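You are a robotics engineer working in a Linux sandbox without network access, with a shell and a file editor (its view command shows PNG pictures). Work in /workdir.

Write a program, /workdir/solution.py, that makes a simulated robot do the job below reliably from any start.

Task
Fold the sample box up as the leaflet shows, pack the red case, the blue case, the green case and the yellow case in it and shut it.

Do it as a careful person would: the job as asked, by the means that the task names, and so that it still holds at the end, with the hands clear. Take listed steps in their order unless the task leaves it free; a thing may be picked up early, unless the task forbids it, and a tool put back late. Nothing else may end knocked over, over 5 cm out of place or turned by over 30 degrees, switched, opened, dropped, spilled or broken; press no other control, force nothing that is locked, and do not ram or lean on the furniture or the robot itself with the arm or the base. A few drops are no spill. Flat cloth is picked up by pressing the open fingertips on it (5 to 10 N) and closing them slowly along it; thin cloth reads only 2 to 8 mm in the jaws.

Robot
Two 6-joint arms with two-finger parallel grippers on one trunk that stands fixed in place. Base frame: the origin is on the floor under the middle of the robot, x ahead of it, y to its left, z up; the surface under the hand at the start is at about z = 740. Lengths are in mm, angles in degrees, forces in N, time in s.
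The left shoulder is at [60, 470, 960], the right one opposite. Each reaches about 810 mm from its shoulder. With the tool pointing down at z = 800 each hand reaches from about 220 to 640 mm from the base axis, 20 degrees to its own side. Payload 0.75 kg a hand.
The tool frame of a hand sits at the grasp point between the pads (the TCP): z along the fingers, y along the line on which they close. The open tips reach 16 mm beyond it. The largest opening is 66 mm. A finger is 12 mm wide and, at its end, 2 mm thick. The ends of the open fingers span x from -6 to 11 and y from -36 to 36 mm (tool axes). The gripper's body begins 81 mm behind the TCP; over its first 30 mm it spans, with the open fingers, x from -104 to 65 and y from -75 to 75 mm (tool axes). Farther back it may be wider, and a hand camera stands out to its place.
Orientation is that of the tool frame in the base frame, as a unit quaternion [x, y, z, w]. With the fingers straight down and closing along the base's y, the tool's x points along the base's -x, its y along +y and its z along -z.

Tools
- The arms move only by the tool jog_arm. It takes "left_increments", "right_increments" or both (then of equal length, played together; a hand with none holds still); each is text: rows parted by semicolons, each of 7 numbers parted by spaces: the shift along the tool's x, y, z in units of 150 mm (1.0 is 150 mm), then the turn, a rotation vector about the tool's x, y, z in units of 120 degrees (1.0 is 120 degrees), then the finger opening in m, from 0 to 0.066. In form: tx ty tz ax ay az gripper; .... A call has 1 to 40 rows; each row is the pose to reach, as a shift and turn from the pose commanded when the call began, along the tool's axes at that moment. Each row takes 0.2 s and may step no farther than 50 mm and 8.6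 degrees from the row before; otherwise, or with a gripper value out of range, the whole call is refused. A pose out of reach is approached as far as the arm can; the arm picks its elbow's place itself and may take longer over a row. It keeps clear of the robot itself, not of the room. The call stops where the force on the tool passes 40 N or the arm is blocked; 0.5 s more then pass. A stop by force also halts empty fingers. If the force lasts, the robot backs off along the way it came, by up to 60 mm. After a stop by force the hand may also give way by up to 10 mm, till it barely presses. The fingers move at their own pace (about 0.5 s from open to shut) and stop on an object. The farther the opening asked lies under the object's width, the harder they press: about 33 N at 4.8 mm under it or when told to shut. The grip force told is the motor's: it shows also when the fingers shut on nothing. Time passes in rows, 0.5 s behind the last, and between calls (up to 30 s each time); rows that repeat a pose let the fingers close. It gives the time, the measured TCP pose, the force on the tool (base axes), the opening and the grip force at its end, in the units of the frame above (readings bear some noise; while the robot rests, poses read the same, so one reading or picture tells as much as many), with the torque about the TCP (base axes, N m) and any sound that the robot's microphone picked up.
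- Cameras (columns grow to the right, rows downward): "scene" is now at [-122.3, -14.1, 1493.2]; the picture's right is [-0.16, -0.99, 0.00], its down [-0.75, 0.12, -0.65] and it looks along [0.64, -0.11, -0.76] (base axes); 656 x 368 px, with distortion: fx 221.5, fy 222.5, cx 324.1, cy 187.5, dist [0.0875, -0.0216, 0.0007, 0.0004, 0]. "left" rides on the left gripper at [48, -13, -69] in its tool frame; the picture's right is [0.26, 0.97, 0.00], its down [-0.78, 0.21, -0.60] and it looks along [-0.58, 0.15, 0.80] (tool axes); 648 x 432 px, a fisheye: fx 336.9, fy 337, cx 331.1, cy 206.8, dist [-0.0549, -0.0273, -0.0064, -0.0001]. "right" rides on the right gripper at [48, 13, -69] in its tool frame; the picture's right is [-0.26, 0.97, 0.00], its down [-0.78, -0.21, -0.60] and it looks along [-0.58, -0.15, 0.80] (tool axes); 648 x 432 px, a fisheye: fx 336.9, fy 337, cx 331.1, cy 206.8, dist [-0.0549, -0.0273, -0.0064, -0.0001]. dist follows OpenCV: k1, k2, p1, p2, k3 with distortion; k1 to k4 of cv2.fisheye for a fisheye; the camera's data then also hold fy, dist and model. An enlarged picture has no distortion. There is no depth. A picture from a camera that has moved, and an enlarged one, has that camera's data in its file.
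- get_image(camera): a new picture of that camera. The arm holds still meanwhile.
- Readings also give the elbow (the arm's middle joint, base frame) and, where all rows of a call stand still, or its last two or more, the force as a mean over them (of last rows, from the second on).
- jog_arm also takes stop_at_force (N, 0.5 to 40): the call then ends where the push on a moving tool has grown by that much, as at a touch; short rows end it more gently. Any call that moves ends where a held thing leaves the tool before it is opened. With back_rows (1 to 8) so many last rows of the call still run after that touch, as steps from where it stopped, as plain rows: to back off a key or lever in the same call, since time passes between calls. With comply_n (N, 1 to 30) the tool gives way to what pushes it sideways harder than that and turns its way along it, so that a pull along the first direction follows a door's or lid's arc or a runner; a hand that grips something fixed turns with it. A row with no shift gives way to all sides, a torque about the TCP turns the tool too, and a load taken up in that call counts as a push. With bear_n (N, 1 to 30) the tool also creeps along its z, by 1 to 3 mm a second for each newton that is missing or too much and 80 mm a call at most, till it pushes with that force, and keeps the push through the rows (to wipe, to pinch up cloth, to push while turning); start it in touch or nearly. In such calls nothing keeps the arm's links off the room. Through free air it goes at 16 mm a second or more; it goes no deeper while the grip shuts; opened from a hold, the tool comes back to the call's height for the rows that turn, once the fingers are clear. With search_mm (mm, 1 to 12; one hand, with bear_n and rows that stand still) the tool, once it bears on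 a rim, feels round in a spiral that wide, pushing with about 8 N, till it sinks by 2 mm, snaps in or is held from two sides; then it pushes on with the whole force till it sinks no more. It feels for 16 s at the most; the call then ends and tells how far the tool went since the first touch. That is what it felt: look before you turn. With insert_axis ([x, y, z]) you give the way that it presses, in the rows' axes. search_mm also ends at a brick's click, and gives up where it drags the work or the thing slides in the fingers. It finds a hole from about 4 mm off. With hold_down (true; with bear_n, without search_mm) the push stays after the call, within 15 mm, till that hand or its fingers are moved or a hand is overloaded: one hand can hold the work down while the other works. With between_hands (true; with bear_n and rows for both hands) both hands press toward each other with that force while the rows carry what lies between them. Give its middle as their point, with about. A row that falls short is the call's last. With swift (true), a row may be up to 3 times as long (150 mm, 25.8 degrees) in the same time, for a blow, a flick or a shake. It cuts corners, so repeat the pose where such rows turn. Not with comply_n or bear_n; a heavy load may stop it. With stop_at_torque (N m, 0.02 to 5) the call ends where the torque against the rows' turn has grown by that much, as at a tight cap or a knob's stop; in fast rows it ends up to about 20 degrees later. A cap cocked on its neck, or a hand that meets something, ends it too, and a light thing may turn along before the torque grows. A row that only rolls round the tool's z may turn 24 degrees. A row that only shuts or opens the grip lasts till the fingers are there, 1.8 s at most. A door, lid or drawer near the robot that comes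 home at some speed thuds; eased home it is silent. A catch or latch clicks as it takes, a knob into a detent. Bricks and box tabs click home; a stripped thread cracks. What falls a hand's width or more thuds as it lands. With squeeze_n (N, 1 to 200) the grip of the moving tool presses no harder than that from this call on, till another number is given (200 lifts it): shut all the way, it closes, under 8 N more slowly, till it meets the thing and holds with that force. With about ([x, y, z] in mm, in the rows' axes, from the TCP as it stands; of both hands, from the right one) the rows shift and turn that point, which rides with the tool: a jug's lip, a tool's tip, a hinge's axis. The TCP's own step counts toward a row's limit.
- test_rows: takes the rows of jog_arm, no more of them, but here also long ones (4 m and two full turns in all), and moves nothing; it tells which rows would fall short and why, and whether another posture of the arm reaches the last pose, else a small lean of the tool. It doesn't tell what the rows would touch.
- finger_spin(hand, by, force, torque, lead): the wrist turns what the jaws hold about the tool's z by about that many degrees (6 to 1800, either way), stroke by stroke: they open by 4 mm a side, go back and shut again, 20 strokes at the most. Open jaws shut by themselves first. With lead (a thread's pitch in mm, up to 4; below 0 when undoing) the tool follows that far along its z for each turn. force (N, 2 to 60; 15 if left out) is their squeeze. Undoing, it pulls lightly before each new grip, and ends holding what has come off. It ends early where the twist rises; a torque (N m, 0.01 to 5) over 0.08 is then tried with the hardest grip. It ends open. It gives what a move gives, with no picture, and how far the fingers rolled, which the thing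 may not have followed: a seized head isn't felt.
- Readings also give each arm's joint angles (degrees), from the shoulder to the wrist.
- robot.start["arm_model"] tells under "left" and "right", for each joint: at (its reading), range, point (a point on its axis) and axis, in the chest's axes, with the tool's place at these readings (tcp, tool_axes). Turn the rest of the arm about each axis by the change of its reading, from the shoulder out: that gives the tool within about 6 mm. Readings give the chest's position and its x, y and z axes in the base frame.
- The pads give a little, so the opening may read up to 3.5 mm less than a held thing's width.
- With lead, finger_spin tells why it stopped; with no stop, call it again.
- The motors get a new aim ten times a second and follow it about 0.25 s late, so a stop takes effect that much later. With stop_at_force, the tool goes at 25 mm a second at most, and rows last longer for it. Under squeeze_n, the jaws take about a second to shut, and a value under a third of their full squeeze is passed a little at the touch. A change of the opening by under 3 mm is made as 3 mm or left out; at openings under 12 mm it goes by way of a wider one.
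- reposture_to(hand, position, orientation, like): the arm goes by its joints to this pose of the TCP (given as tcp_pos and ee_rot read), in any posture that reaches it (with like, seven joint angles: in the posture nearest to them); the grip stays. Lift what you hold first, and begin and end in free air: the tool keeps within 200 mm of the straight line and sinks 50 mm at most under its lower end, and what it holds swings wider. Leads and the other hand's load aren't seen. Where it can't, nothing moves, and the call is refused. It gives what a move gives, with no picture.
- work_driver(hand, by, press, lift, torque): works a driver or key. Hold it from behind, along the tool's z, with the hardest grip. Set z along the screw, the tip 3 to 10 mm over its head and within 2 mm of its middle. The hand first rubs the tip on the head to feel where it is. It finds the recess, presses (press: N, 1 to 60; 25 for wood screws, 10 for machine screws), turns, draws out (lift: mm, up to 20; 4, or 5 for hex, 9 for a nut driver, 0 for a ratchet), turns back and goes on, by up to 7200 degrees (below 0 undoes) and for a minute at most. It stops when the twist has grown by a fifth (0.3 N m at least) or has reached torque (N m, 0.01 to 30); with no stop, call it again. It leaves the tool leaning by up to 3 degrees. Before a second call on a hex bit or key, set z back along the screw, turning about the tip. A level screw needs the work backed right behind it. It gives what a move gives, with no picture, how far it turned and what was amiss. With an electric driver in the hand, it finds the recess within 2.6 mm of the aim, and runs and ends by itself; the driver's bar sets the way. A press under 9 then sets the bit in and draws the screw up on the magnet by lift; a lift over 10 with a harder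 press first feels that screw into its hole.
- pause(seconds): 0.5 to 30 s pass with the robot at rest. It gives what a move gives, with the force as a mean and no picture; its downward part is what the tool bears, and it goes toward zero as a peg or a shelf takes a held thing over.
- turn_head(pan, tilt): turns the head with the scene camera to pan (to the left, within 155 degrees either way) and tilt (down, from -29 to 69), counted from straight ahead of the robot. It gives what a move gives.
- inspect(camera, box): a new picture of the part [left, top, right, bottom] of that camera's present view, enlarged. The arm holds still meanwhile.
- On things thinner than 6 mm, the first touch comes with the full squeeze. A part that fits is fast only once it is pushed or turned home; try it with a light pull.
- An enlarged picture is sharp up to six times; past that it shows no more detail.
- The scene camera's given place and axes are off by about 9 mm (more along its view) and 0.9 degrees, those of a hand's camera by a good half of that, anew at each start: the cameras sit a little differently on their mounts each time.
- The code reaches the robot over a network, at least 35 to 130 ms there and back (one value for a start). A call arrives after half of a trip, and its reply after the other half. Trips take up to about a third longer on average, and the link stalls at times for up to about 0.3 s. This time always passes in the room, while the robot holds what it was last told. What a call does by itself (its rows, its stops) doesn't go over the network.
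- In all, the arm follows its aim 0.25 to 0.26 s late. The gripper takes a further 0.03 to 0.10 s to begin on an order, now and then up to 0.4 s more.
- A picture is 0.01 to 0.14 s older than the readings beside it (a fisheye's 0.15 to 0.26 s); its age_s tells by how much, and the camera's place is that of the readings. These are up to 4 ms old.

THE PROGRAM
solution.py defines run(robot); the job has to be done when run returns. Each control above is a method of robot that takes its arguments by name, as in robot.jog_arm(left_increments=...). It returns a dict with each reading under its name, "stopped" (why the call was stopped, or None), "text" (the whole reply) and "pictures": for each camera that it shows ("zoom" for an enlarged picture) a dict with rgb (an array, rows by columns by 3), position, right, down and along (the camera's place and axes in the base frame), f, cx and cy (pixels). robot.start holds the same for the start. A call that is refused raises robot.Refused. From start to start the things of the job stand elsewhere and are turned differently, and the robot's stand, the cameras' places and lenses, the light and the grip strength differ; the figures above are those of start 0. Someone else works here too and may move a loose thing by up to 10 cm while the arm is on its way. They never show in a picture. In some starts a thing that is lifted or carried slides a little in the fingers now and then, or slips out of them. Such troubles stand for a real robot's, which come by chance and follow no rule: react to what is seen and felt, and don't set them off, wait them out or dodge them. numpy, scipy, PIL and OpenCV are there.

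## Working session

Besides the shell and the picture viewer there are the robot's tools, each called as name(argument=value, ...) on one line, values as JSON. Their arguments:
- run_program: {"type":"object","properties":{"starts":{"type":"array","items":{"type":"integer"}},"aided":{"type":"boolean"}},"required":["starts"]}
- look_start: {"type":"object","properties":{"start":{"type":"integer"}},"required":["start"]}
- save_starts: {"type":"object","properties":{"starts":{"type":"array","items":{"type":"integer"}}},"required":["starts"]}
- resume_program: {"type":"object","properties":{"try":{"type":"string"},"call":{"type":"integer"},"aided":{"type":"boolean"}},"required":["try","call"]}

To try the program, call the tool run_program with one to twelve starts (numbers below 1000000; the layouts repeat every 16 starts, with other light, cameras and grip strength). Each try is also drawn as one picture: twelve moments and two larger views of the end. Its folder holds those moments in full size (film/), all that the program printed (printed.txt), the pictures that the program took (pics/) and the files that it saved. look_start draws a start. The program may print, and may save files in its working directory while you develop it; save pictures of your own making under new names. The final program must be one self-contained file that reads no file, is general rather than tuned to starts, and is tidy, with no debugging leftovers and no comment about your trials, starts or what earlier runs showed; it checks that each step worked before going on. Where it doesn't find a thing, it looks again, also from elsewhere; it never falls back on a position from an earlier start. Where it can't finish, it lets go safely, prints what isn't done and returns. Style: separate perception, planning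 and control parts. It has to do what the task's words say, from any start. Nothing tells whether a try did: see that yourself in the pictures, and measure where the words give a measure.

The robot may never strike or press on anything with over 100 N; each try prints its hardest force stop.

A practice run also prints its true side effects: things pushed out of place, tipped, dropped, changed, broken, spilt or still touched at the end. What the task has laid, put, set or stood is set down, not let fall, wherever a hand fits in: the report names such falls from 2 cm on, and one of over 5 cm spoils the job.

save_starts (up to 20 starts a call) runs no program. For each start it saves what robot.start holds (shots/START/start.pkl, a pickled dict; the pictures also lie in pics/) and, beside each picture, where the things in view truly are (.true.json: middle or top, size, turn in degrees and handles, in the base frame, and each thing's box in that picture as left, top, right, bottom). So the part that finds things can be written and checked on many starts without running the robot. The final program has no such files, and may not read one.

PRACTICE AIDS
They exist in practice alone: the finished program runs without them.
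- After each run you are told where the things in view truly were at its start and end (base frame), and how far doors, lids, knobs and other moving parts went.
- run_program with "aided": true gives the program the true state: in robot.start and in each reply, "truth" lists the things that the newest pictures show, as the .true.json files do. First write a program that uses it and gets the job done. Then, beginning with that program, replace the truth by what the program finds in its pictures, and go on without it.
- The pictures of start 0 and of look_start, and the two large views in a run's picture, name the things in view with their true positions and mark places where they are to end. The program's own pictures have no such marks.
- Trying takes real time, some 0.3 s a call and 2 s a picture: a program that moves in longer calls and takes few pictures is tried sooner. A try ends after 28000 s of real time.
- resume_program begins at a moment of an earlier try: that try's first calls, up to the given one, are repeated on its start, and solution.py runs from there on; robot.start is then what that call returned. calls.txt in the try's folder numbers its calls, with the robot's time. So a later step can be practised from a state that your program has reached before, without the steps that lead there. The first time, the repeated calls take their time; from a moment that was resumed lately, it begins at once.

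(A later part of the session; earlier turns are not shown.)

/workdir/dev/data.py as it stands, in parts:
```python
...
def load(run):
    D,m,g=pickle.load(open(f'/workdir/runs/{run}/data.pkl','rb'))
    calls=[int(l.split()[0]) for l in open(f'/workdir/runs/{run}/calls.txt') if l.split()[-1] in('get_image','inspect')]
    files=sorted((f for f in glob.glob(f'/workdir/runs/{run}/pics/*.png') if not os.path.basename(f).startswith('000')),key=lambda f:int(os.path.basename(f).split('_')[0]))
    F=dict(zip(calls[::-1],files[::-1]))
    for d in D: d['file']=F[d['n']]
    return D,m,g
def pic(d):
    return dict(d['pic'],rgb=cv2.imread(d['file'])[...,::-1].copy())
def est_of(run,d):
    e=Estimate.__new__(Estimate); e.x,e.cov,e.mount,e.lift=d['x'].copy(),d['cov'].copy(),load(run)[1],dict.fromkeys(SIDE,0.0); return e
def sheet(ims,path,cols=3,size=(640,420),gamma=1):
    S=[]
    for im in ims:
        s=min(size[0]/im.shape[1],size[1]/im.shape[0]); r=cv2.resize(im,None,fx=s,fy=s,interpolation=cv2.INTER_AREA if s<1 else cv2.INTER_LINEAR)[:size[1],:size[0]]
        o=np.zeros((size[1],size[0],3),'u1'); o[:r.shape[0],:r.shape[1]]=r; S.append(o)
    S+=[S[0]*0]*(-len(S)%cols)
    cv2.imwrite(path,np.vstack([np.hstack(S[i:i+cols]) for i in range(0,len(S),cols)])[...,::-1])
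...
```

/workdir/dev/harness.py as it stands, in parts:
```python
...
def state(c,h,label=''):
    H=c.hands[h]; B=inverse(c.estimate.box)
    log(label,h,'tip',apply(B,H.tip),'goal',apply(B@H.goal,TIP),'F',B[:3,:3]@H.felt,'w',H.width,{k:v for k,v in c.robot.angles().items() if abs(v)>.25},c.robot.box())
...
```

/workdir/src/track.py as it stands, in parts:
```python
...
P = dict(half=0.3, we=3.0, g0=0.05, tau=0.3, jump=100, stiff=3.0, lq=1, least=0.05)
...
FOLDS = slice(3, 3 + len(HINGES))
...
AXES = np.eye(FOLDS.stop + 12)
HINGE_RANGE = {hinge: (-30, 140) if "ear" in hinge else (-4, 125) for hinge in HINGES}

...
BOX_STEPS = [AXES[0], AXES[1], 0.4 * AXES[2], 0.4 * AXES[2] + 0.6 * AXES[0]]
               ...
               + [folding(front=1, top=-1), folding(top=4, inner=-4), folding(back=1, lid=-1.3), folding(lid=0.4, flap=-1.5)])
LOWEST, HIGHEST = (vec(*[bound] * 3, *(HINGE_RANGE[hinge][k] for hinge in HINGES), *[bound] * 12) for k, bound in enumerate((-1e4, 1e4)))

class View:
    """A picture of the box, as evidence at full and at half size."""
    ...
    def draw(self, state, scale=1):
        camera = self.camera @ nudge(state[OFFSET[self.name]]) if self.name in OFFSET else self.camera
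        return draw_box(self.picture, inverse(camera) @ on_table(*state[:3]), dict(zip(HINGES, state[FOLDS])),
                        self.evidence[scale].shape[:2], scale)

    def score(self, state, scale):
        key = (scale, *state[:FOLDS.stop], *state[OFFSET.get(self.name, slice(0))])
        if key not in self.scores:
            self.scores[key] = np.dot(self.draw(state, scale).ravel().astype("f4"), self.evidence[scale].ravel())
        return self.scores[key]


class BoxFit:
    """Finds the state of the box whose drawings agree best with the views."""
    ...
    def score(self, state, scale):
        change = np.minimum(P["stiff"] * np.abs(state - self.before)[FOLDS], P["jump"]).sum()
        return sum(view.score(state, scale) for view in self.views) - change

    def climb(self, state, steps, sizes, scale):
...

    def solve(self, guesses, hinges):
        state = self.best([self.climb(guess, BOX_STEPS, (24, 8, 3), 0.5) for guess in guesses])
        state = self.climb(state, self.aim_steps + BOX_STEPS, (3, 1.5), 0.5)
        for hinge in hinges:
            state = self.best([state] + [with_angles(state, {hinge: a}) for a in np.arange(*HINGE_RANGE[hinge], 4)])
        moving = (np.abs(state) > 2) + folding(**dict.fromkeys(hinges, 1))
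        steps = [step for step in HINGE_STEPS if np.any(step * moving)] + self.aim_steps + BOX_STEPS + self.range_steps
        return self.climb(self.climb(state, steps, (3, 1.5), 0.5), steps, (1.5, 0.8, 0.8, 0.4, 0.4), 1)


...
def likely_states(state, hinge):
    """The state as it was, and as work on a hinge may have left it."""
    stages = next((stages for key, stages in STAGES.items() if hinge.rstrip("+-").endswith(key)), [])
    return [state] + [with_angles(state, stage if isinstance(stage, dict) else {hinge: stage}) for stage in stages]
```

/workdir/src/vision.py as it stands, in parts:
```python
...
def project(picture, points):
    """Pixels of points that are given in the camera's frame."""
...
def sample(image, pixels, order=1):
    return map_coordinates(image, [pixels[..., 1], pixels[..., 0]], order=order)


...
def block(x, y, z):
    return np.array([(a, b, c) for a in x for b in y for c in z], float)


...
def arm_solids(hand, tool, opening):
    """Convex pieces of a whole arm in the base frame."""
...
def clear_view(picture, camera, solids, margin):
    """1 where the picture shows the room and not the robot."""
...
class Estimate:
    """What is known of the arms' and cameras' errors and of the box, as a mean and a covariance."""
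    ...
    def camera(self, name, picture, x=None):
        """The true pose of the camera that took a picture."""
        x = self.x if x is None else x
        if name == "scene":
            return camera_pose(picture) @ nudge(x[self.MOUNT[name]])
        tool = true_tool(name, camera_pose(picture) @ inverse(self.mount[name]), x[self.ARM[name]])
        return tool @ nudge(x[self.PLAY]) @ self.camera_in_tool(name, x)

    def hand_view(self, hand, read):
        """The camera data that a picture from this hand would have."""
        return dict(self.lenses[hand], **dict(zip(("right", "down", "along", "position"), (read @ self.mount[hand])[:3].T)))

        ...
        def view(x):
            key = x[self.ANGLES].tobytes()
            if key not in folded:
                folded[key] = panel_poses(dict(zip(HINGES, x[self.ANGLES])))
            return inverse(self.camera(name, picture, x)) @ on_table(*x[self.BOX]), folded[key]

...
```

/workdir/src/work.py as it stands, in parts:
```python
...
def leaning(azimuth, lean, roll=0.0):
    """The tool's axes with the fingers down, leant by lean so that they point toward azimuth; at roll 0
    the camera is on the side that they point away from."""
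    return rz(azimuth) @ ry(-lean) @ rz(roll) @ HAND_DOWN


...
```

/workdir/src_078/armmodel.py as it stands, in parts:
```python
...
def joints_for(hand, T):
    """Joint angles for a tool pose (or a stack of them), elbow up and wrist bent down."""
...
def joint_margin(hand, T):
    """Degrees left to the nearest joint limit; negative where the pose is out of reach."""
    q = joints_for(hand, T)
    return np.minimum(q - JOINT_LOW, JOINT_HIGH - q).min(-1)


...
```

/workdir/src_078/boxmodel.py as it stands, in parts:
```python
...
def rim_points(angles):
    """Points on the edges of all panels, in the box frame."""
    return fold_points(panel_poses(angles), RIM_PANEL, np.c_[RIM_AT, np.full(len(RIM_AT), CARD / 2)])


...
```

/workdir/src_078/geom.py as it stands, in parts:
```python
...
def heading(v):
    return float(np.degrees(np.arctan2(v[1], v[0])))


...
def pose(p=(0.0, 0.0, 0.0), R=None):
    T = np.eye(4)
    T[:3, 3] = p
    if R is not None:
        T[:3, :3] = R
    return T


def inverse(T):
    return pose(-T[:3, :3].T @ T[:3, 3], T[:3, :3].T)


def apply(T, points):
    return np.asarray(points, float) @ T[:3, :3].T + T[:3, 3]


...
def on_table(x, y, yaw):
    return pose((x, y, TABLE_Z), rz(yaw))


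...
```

```bash
cd /workdir; sed -i "s/c='zoom' if d\['cam'\]=='scene' else d\['cam'\]/c='zoom'/" dev/data.py; cat > dev/t4.py <<'E'
from data import *
from track import *
import track,time
from multiprocessing import Pool
cv2.setNumThreads(1)
RUNS=['089_start1','089_start6','089_start9','089_start14']
def groups(run):
    D,m,g=load(run); G=[]
    for k,d in enumerate(D):
        if d['cam']=='scene': G.append([])
        G[-1].append(d)
    return G
def case_solids(d): return [apply(c,block((-22,22),(-22,22),(0,22))) for c in d['cases'].values()]
def views_of(run,grp,pts):
    D,m,g=load(run); e=est_of(run,D[0]); V=[]
    for d in grp:
        p=pic(d); cam=e.camera(d['cam'],p)
        V.append(View(d['cam'],p,cam,g[d['cam']],clear_view(p,cam,d['solids']+case_solids(d),4),pts))
    return V
def truth(d): return vec(*d['box']['centre'][:2],d['box']['yaw'],*[d['angles'].get(h,0) for h in HINGES],*[0]*12)
def pts_of(states): return np.vstack([apply(on_table(*s[:3]),rim_points(dict(zip(HINGES,s[FOLDS]))))[::5] for s in states])
def one(run):
    out=[]; state=None
    for k,grp in enumerate(groups(run)):
        d=grp[0]; T=truth(d)
        if state is None: state=np.r_[d['x'][42:],np.zeros(12)]; bias=state[:3]-T[:3]
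        if d['hand'] and ONLY: continue
        if not d['hinges'] and not d['hand'] and np.abs(d['x'][42:44]-state[:2]).max()>15: state[:3]=d['x'][42:45]
        t=time.time(); hs=d['hinges']; guesses=likely_states(state,hs[0]) if hs else [state]
        V=views_of(run,grp,pts_of(guesses))
        F=BoxFit(V,state)
        new=F.solve(guesses,hs)
        T[:3]+=bias
        out.append((run,k,hs,d['hand'],new,T,time.time()-t,len(V),0)); state=new.copy()
    return out
ONLY=True
if __name__=='__main__':
    for a in sys.argv[1:]:
        k,v=a.split('='); 
        if k=='all': ONLY=False
        else: P[k]=float(v)
    R=sum(Pool(2).map(one,RUNS,1),[])
    pickle.dump(R,open('t4.pkl','wb'))
    N=['x','y','yaw']+HINGES
    for run,k,hs,hand,new,T,t,n,ds in R:
        if hs:
            E=dict(zip(N,zip(new,T))); E['ti']=tuple(a+b for a,b in zip(E['top'],E['inner']))
            bad=[h for h in list(hs)+['ti']*('top' in hs) if abs(E[h][0]-E[h][1])>2.5 and h not in('top','inner')]
            if bad or np.abs(new-T)[:2].max()>4 or n<3: print(run,k,(new-T)[:3],' '.join('%s %.0f/%.0f'%(h,*E[h]) for h in hs),new[17:][[2,3,4,5,8,9,10,11]])
    E=np.array([r[4]-r[5] for r in R])
    print(len(R),'t',np.mean([r[6] for r in R]),np.mean([r[7] for r in R]))
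    print(' '.join('%s %.1f/%.0f'%(n,np.sqrt(np.mean(E[:,i]**2)),np.abs(E[:,i]).max()) for i,n in enumerate(N)))
E
cd dev; export OMP_NUM_THREADS=1 OPENBLAS_NUM_THREADS=1; time python3 t4.py
```

```text
089_start1 50 [ 1.   0.2 -0.4] front 88/89 top 72/81 inner 102/98 [ 1.2 -0.2 -0.1  0.  -1.   0.1  0.1 -0.1]
089_start1 52 [ 1.   0.2 -0.4] front 88/89 top 72/89 inner 102/90 [ 1.2 -0.2 -0.1 -0.1 -1.   0.1  0.1 -0.1]
089_start1 90 [ 0.4 -0.2  0.1] back 90/91 lid 65/64 [ 7.  -0.4 -0.2 -0.1 -1.8  0.1  0.2  0. ]
089_start1 91 [-0.4 -0.5  0.1] back 90/90 lid 68/68 [ 7.  -0.4 -0.2 -0.1 -1.8  0.1  0.2  0. ]
089_start1 92 [-0.9 -1.2  0.3] back 89/90 lid 72/71 [ 7.  -0.4 -0.2 -0.1 -1.8  0.1  0.2  0. ]
089_start1 93 [ 1.  -0.2 -0.1] back 88/87 lid 95/95 flap 88/85 [ 7.  -0.4 -0.2 -0.1 -1.8  0.1  0.2  0. ]
089_start6 40 [ 1.8  0.2 -0.5] front -1/-0 top 6/10 inner 7/-1 [-4.   0.3 -0.1 -0.1  4.4 -0.2 -0.3 -0.2]
089_start6 72 [ 0.8  0.  -0.7] wing+ 5/8 [ 0.8  0.2 -0.   0.   2.  -0.1 -0.2  0. ]
089_start6 74 [ 0.1  0.4 -0.1] wing+ 24/30 [ 0.8  0.2 -0.2 -0.2  2.  -0.1 -0.2  0. ]
089_start6 79 [ 2.1  1.8 -0.1] flap 25/16 [ 8.4 -0.2  0.1  0.   2.  -0.1 -0.2  0. ]
089_start6 91 [ 1.2 -2.1 -0.7] back 89/91 lid 70/68 [ 7.6 -0.1 -0.1  0.   2.  -0.1 -0.2  0. ]
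089_start6 92 [ 1.2 -0.6 -0.4] back 91/91 lid 70/69 [ 7.6 -0.1 -0.1  0.   2.  -0.1 -0.2  0. ]
089_start6 93 [ 1.3 -0.7 -0.4] back 88/87 lid 97/95 flap 70/84 [ 6.8 -0.  -0.1  0.3  2.  -0.1 -0.2  0. ]
089_start9 50 [ 1.7 -1.3  0.3] front -4/-0 top 5/10 inner 13/-1 [-0.8  0.   0.4  0.4  3.   0.1  0.2  0.2]
135 t 0.9481745613945856 2.925925925925926
x 1.1/3 y 0.7/2 yaw 0.5/1 front 0.9/4 top 5.8/17 inner 6.2/14 back 0.3/2 lid 0.4/2 flap 1.6/15 side+ 1.5/10 front ear+ 3.1/6 back ear+ 1.8/7 wing+ 1.1/5 side- 2.2/18 front ear- 3.1/11 back ear- 1.4/4 wing- 0.7/2
real	1m8.475s
user	2m6.493s
sys	0m1.170s
```

```bash
cd /workdir/dev; cat > t6.py <<'E'
from t4 import *
def overlay(v,state,rgb=None):
    im=v.draw(state); ev=v.evidence[1]*255
    o=np.dstack([np.clip((ev[...,1]/P['we']+P['tau'])*255,0,255)]*3)*.8
    o[...,2]+=40*(ev[...,0]>0)+25*(ev[...,0]==0); o[...,0]=np.where(im[...,1]>0,np.maximum(o[...,0],120+im[...,1]/2),o[...,0]); o[...,1]*=1-.6*(im[...,1]>0); o[...,2]*=1-.6*(im[...,1]>0)
    return np.clip(o,0,255).astype('u1')
if __name__=='__main__':
    R=pickle.load(open('t4.pkl','rb')); ims=[]
    for a in sys.argv[1:]:
        s,k=a.split(':'); r=next(r for r in R if r[0].endswith('start'+s) and r[1]==int(k))
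        V=views_of(r[0],groups(r[0])[r[1]],pts_of([r[4]])); ims+=[overlay(v,r[4]) for v in V]+[np.zeros((9,9,3),'u1')]*(3-len(V))
        print(r[4]-r[5])
    sheet(ims,'/workdir/s.png',size=(660,520))
E
python3 t6.py 1:52 6:79 9:50
```

```text
[  1.    0.2  -0.4  -1.3 -17.1  12.5   0.    0.   -0.5   0.2  -4.5   1.3  -0.4  -0.8  -4.2   1.7  -0.3   0.    0.    1.2  -0.2  -0.1  -0.1   0.    0.   -1.    0.1   0.1
  -0.1]
[  2.1   1.8  -0.1  -2.8  10.7 -10.2   0.   -0.9   9.    2.    3.7   3.7   1.9  -0.6   1.8   3.4  -0.1   0.    0.    8.4  -0.2   0.1   0.    0.    0.    2.   -0.1  -0.2
   0. ]
[ 1.7 -1.3  0.3 -4.  -4.8 14.   0.   0.  -0.4  2.1  2.1 -0.8 -0.3  0.   0.8  0.1 -0.3  0.   0.  -0.8  0.   0.4  0.4  0.   0.   3.   0.1  0.2  0.2]
```

View /workdir/s.png

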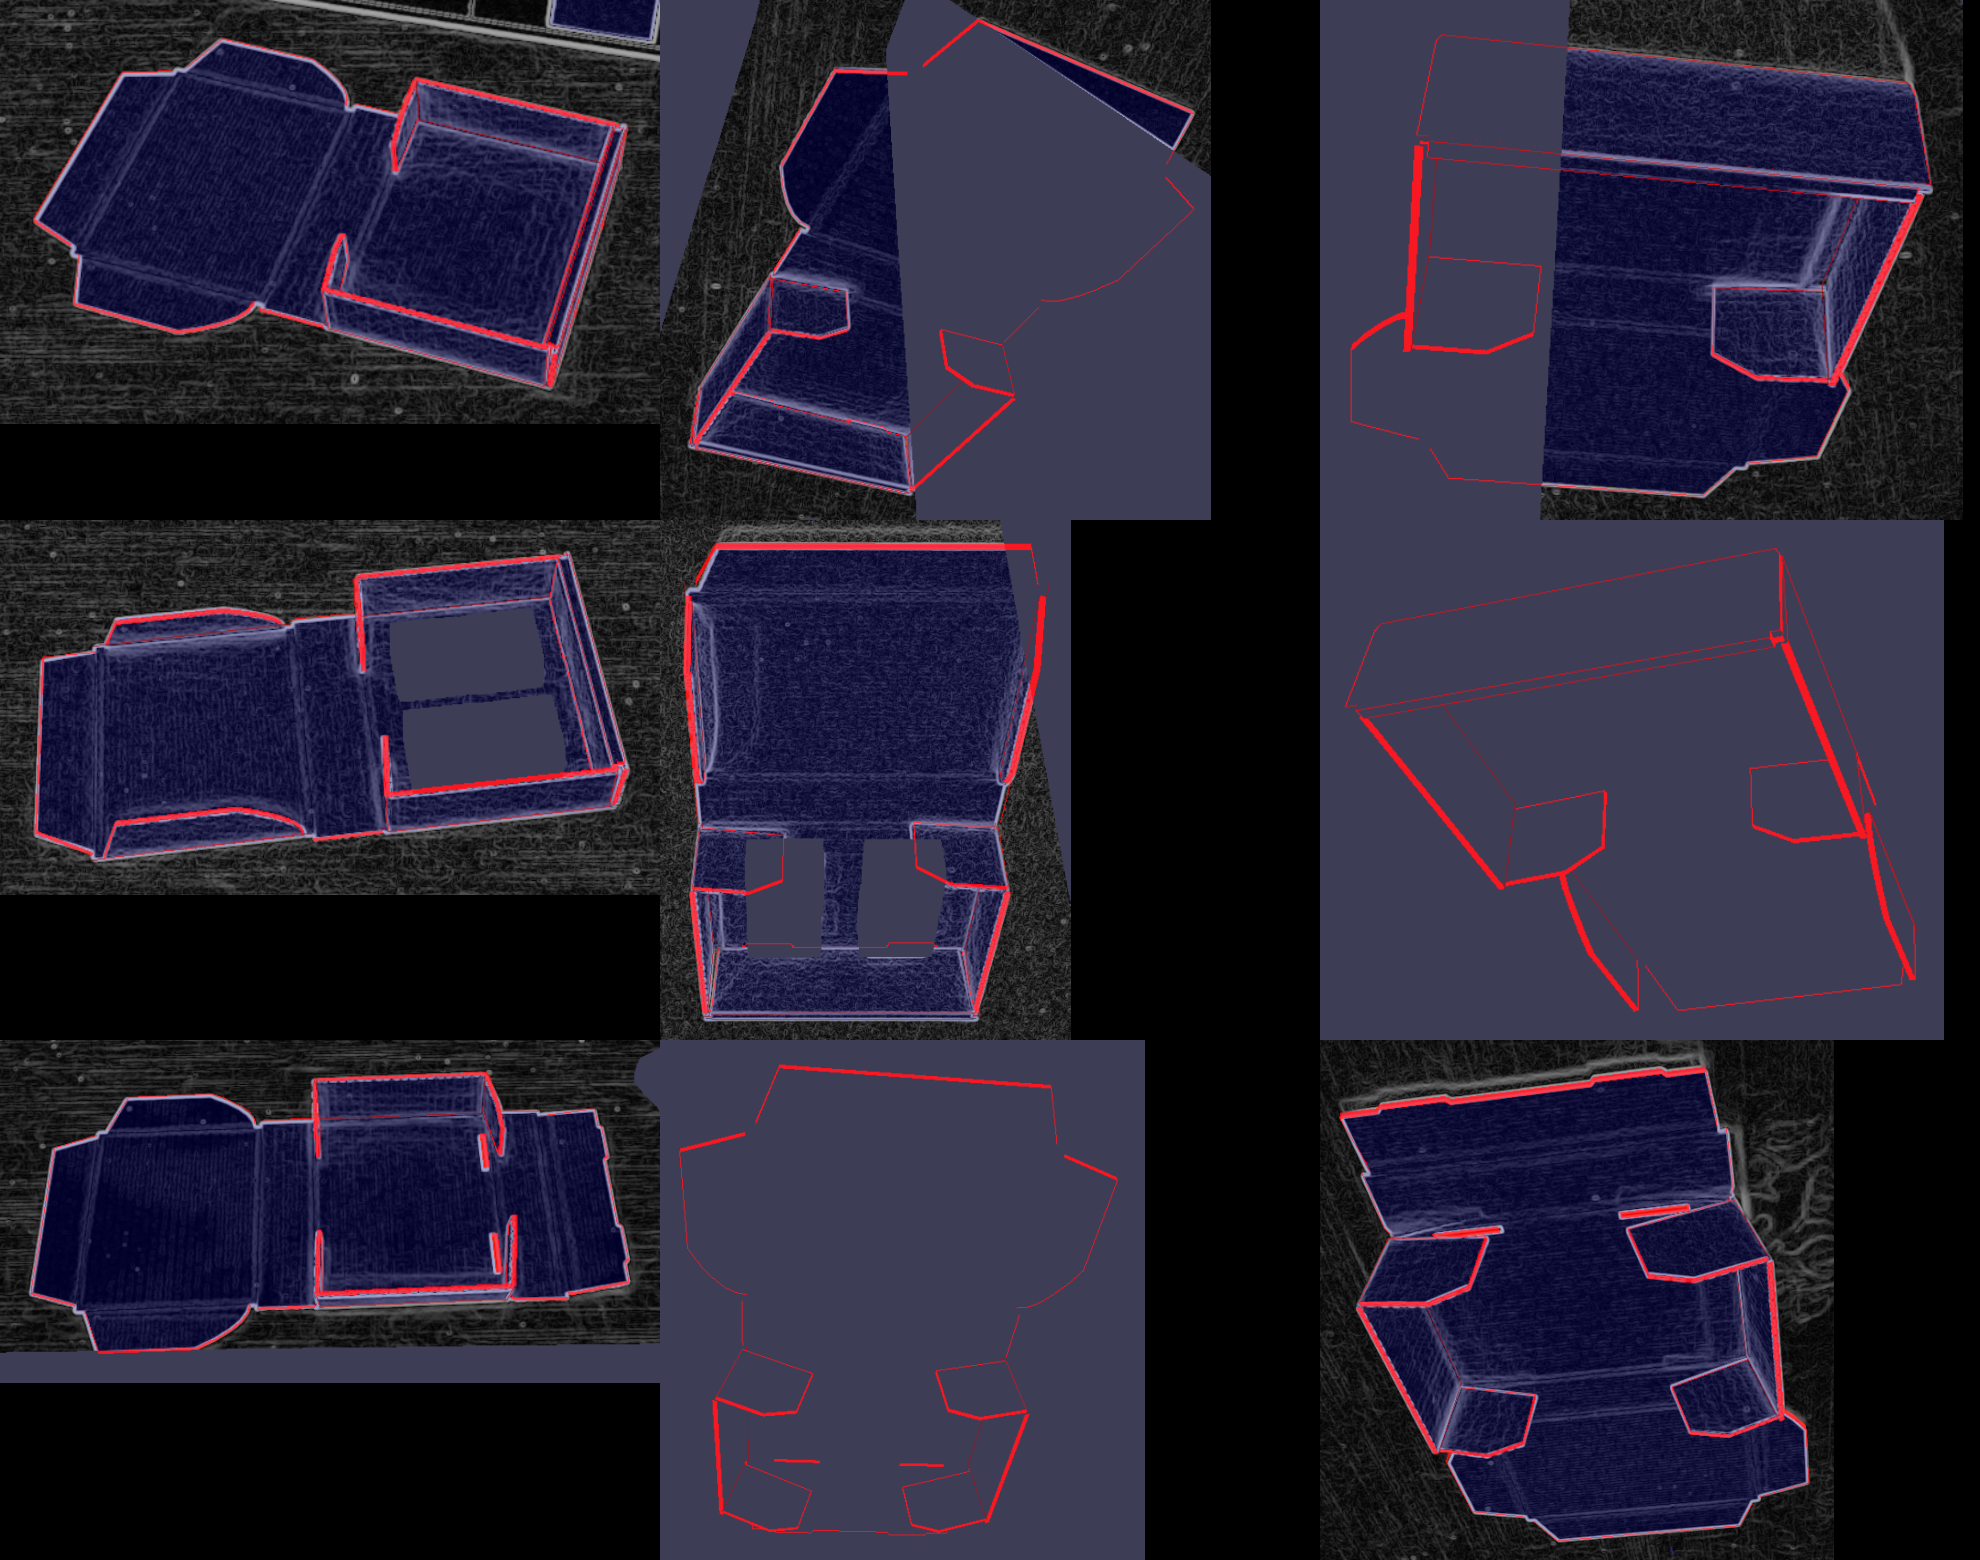

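```bash
cd /workdir/dev; cat > t7.py <<'E'
from data import *
import pickle
st=pickle.load(open('/workdir/shots/0/start.pkl','rb')); e=Estimate(st)
R=pickle.load(open('t4.pkl','rb'))[::4]
for y,z in ((430,990),(400,1000),(450,960)):
 for lean in (0,15,25,35):
  o=[]
  for h in SIDE:
    fr=[];jm=[]
    for r in R:
        s=r[5]; box=on_table(*s[:3]); P=apply(box,rim_points(dict(zip(HINGES,s[FOLDS]))))
        at=vec(300,y*SIDE[h],z); az=heading(apply(box,(0,60,0))-at)
        T=pose(at,leaning(az,lean)@rz(OFF*SIDE[h] if (OFF:=0) else 0))
        p=e.hand_view(h,T); cam=e.camera(h,p)
        c=clear_view(p,cam,arm_solids(h,T,66),2)
        fr.append(sample(c,project(p,apply(inverse(cam),P)),0).mean()); jm.append(joint_margin(h,T))
    o.append((np.mean(fr)*100,np.min(fr)*100,np.min(jm)))
  print(y,z,lean,np.array(o).ravel(),joints_for(h,T))
E
python3 t7.py
```

```text
430 990 0 [79.1 49.5 45.7 78.5 60.3 45.7] [  9.5 -20.3 124.3   0.   76.  -72.2]
430 990 15 [99.1 95.  41.9 98.8 85.9 42.1] [ -2.7 -22.1 127.   15.5  74.1 -88.5]
430 990 25 [98.7 88.7 39.2 98.1 84.6 39.6] [-10.8 -21.5 129.   25.9  75.2 -99.7]
430 990 35 [96.6 85.6 36.6 98.6 91.  37. ] [ -18.2  -19.7  131.    35.3   78.1 -110.2]
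400 1000 0 [89.7 67.4 44.1 86.6 71.4 44.1] [ 16.3 -19.4 121.6   0.   77.9 -64.8]
400 1000 15 [98.7 91.  43.4 98.3 83.8 43.6] [  4.7 -22.6 125.5  15.2  74.  -80.2]
400 1000 25 [97.5 85.9 39.9 98.1 89.2 40.3] [ -3.4 -23.  128.2  26.   74.  -91.6]
400 1000 35 [95.2 84.6 36.3 98.6 91.9 36.9] [ -11.   -22.1  131.    36.2   75.8 -102.7]
450 960 0 [60.5 23.5 40.9 60.2 40.9 40.9] [  4.8 -19.  129.1   0.   69.8 -77.2]
450 960 15 [99.3 95.9 37.9 99.2 87.8 38. ] [ -7.6 -19.7 131.1  16.1  69.2 -95.4]
450 960 25 [98.8 91.6 35.9 98.3 83.6 36.2] [ -15.6  -18.2  132.4   26.2   71.3 -107.2]
450 960 35 [97.9 86.1 34.1 98.2 89.7 34.5] [ -22.7  -15.4  133.6   35.1   75.  -117.9]
```

```bash
cd /workdir/dev; sed -i 's/for y,z in .*/for y,z,A in ((430,990,75),(430,990,85),(430,990,95)):/; s/az=heading(apply(box,(0,60,0))-at)/az=-A*SIDE[h]/; s/(0,15,25,35)/(15,20,25)/; s/print(y,z,/print(A,/' t7.py; python3 t7.py
```

```text
75 15 [95.1 77.6 42.  93.2 73.2 42. ] [ -2.5 -23.2 128.   15.4  72.5 -81.8]
75 20 [94.1 73.8 40.7 90.2 70.  40.7] [ -6.7 -23.6 129.3  20.8  72.4 -87.7]
75 25 [92.8 73.  39.4 87.1 66.3 39.4] [-10.8 -23.5 130.6  26.2  72.8 -93.6]
85 15 [98.4 94.3 43.4 99.3 92.5 43.4] [ -2.8 -21.4 126.6  15.5  74.9 -91.9]
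85 20 [98.7 94.  42.6 99.2 90.5 42.6] [ -6.8 -21.2 127.4  20.7  75.4 -97.4]
85 25 [99.1 93.4 41.8 99.3 90.7 41.8] [ -10.7  -20.5  128.2   25.6   76.4 -102.7]
95 15 [95.8 87.  44.9 98.5 83.8 44.9] [  -2.7  -19.7  125.1   15.3   77.1 -101.4]
95 20 [96.4 88.4 43.7 98.1 89.8 43.7] [  -6.5  -18.8  125.4   20.    78.3 -106.4]
95 25 [97.7 91.1 42.1 97.9 87.3 42.1] [ -10.1  -17.7  125.7   24.5   79.9 -111.2]
```

```bash
cd /workdir; python3 - <<'E'
s=open('src/track.py').read()
s=s.replace('''        return sum(view.score(state, scale) for view in self.views) - change
''','''        return sum(view.score(state, scale) for view in self.views) - change - state ** 2 @ OFFSET_COST
''').replace('''LOWEST, HIGHEST =''','''OFFSET_COST = np.r_[np.zeros(FOLDS.stop), [0, 0, 15, 0, 0, 1000] * 2]
LOWEST, HIGHEST =''').replace('(-30, 140) if "ear" in hinge else (-4, 125)','(-30, 140) if "ear" in hinge else (-1, 125)')
s=s.replace('''    def solve(self, guesses, hinges):
''','''    def place(self, state):
        """The same box where it lies now."""
        state = self.climb(state, BOX_STEPS, (24, 8, 3), 0.5)
        return self.climb(state, self.aim_steps + BOX_STEPS, (1.5, 0.8, 0.4), 1)

    def solve(self, guesses, hinges):
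''')
open('src/track.py','w').write(s)
s=open('dev/t4.py').read()
s=s.replace("new=F.solve(guesses,hs)","new=F.place(state) if d['hand'] else F.solve(guesses,hs)").replace("    E=np.array([r[4]-r[5] for r in R])","""    A=np.array([(r[4]-r[5])[:3] for r in R if r[3]])
    if len(A):
        print('aim',len(A),A.mean(0),A.std(0),np.abs(A).max(0))
        for a,b in zip(R,R[1:]):
            dd=(b[4]-b[5]-a[4]+a[5])[:3]
            if b[3] and np.abs(dd*(1,1,2)).max()>2.2: print(b[0],b[1],b[3],dd,b[7])
    E=np.array([r[4]-r[5] for r in R])""")
open('dev/t4.py','w').write(s)
E
cd dev; export OMP_NUM_THREADS=1 OPENBLAS_NUM_THREADS=1; time python3 t4.py all=1 | cut -c1-330; python3 - <<'E'
from t4 import *
G=groups('089_start14'); 
import glob
fs=sorted(glob.glob('/workdir/runs/089_start14/pics/*.png'),key=lambda f:int(os.path.basename(f).split('_')[0]))[-4:]
sheet([cv2.imread(f)[...,::-1] for f in fs],'/workdir/s.png',cols=2)
E
```

```text
089_start1 50 [ 2.  -0.3 -0.3] front 88/89 top 71/81 inner 103/98 [ 1.2 -0.2 -0.   0.1 -1.2  0.1 -0.  -0.1]
089_start1 52 [ 0.8 -0.3 -0.4] front 89/89 top 81/89 inner 92/90 [ 1.2 -0.2 -0.1  0.1 -2.   0.2  0.  -0.1]
089_start1 71 [ 0.7  0.4 -0.3] wing- 88/91 [-0.4 -0.1 -0.3 -0.2  0.2  0.1  0.1  0. ]
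089_start1 84 [-0.3 -0.5 -0.1] back 6/5 lid -1/-1 flap 68/64 [ 0.4 -0.2 -0.4 -0.3  0.2  0.1  0.1  0. ]
089_start1 87 [-0.5  0.5 -0.7] back 38/40 lid 2/-0 flap 66/62 [ 0.4 -0.2 -0.3 -0.3  0.2  0.1  0.1  0. ]
089_start1 90 [ 0.5 -0.5  0.1] back 90/91 lid 65/64 [ 0.4 -0.2 -0.3 -0.3  0.2  0.1  0.1  0. ]
089_start1 91 [-1.  -1.6 -0.5] back 90/90 lid 68/68 [ 0.4 -0.2 -0.3 -0.3  0.2  0.1  0.1  0. ]
089_start1 92 [-1.  -2.7  0. ] back 88/90 lid 74/71 [ 0.4 -0.2 -0.3 -0.3  0.2  0.1  0.1  0. ]
089_start1 93 [0.4 0.3 0. ] back 88/87 lid 93/95 flap 90/85 [ 0.4 -0.2 -0.3  0.   0.2  0.1  0.1  0. ]
089_start6 40 [ 1.6  0.1 -0.5] front -1/-0 top 6/10 inner 7/-1 [ 0.   0.1 -0.1  0.   2.8 -0.2 -0.2 -0.1]
089_start6 43 [ 1.8  0.9 -1. ] front 50/47 top 40/53 inner 16/5 [ 0.   0.2 -0.   0.   2.8 -0.1 -0.3 -0.1]
089_start6 74 [ 0.5  1.1 -0.1] wing+ 26/30 [-1.6  0.3 -0.1 -0.1 -0.4  0.  -0.1  0. ]
089_start6 79 [ 1.6  2.8 -0.3] flap 23/16 [ 0.   0.2  0.1  0.1 -0.4  0.  -0.1  0. ]
089_start6 91 [ 1.2  0.  -0.3] back 91/91 lid 69/68 [-1.6  0.3 -0.1  0.  -0.4  0.  -0.1  0. ]
089_start6 92 [ 1.2  0.  -0.4] back 89/91 lid 72/69 [-1.6  0.3 -0.1  0.  -0.4  0.  -0.1  0. ]
089_start6 93 [ 1.3  0.2 -0.4] back 89/87 lid 95/95 flap 47/84 [-0.2  0.3 -0.1  0.  -0.4  0.  -0.1  0. ]
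089_start9 48 [ 1.6 -0.4  0.1] front ear- 86/83 [ 0.  -0.   0.2  0.  -1.4  0.3  0.1 -0.1]
089_start9 74 [ 1.1 -0.2  0.6] front 53/53 top 48/53 inner 54/46 [ 0.2 -0.1  0.4  0.   0.   0.2  0.2  0.2]
aim 178 [ 0.8  0.  -0.1] [0.6 0.7 0.5] [1.9 2.8 1.1]
089_start6 81 left [-0.9 -2.5 -0.3] 1
313 t 0.4295773993665799 2.1789137380191694
x 1.0/2 y 0.7/3 yaw 0.5/1 front 0.8/4 top 6.2/18 inner 6.6/18 back 0.3/2 lid 0.4/3 flap 2.3/37 side+ 2.7/15 front ear+ 2.8/8 back ear+ 1.4/6 wing+ 0.5/3 side- 2.6/19 front ear- 2.2/10 back ear- 1.4/11 wing- 0.7/3
real	1m12.425s
user	2m12.717s
sys	0m1.335s
```

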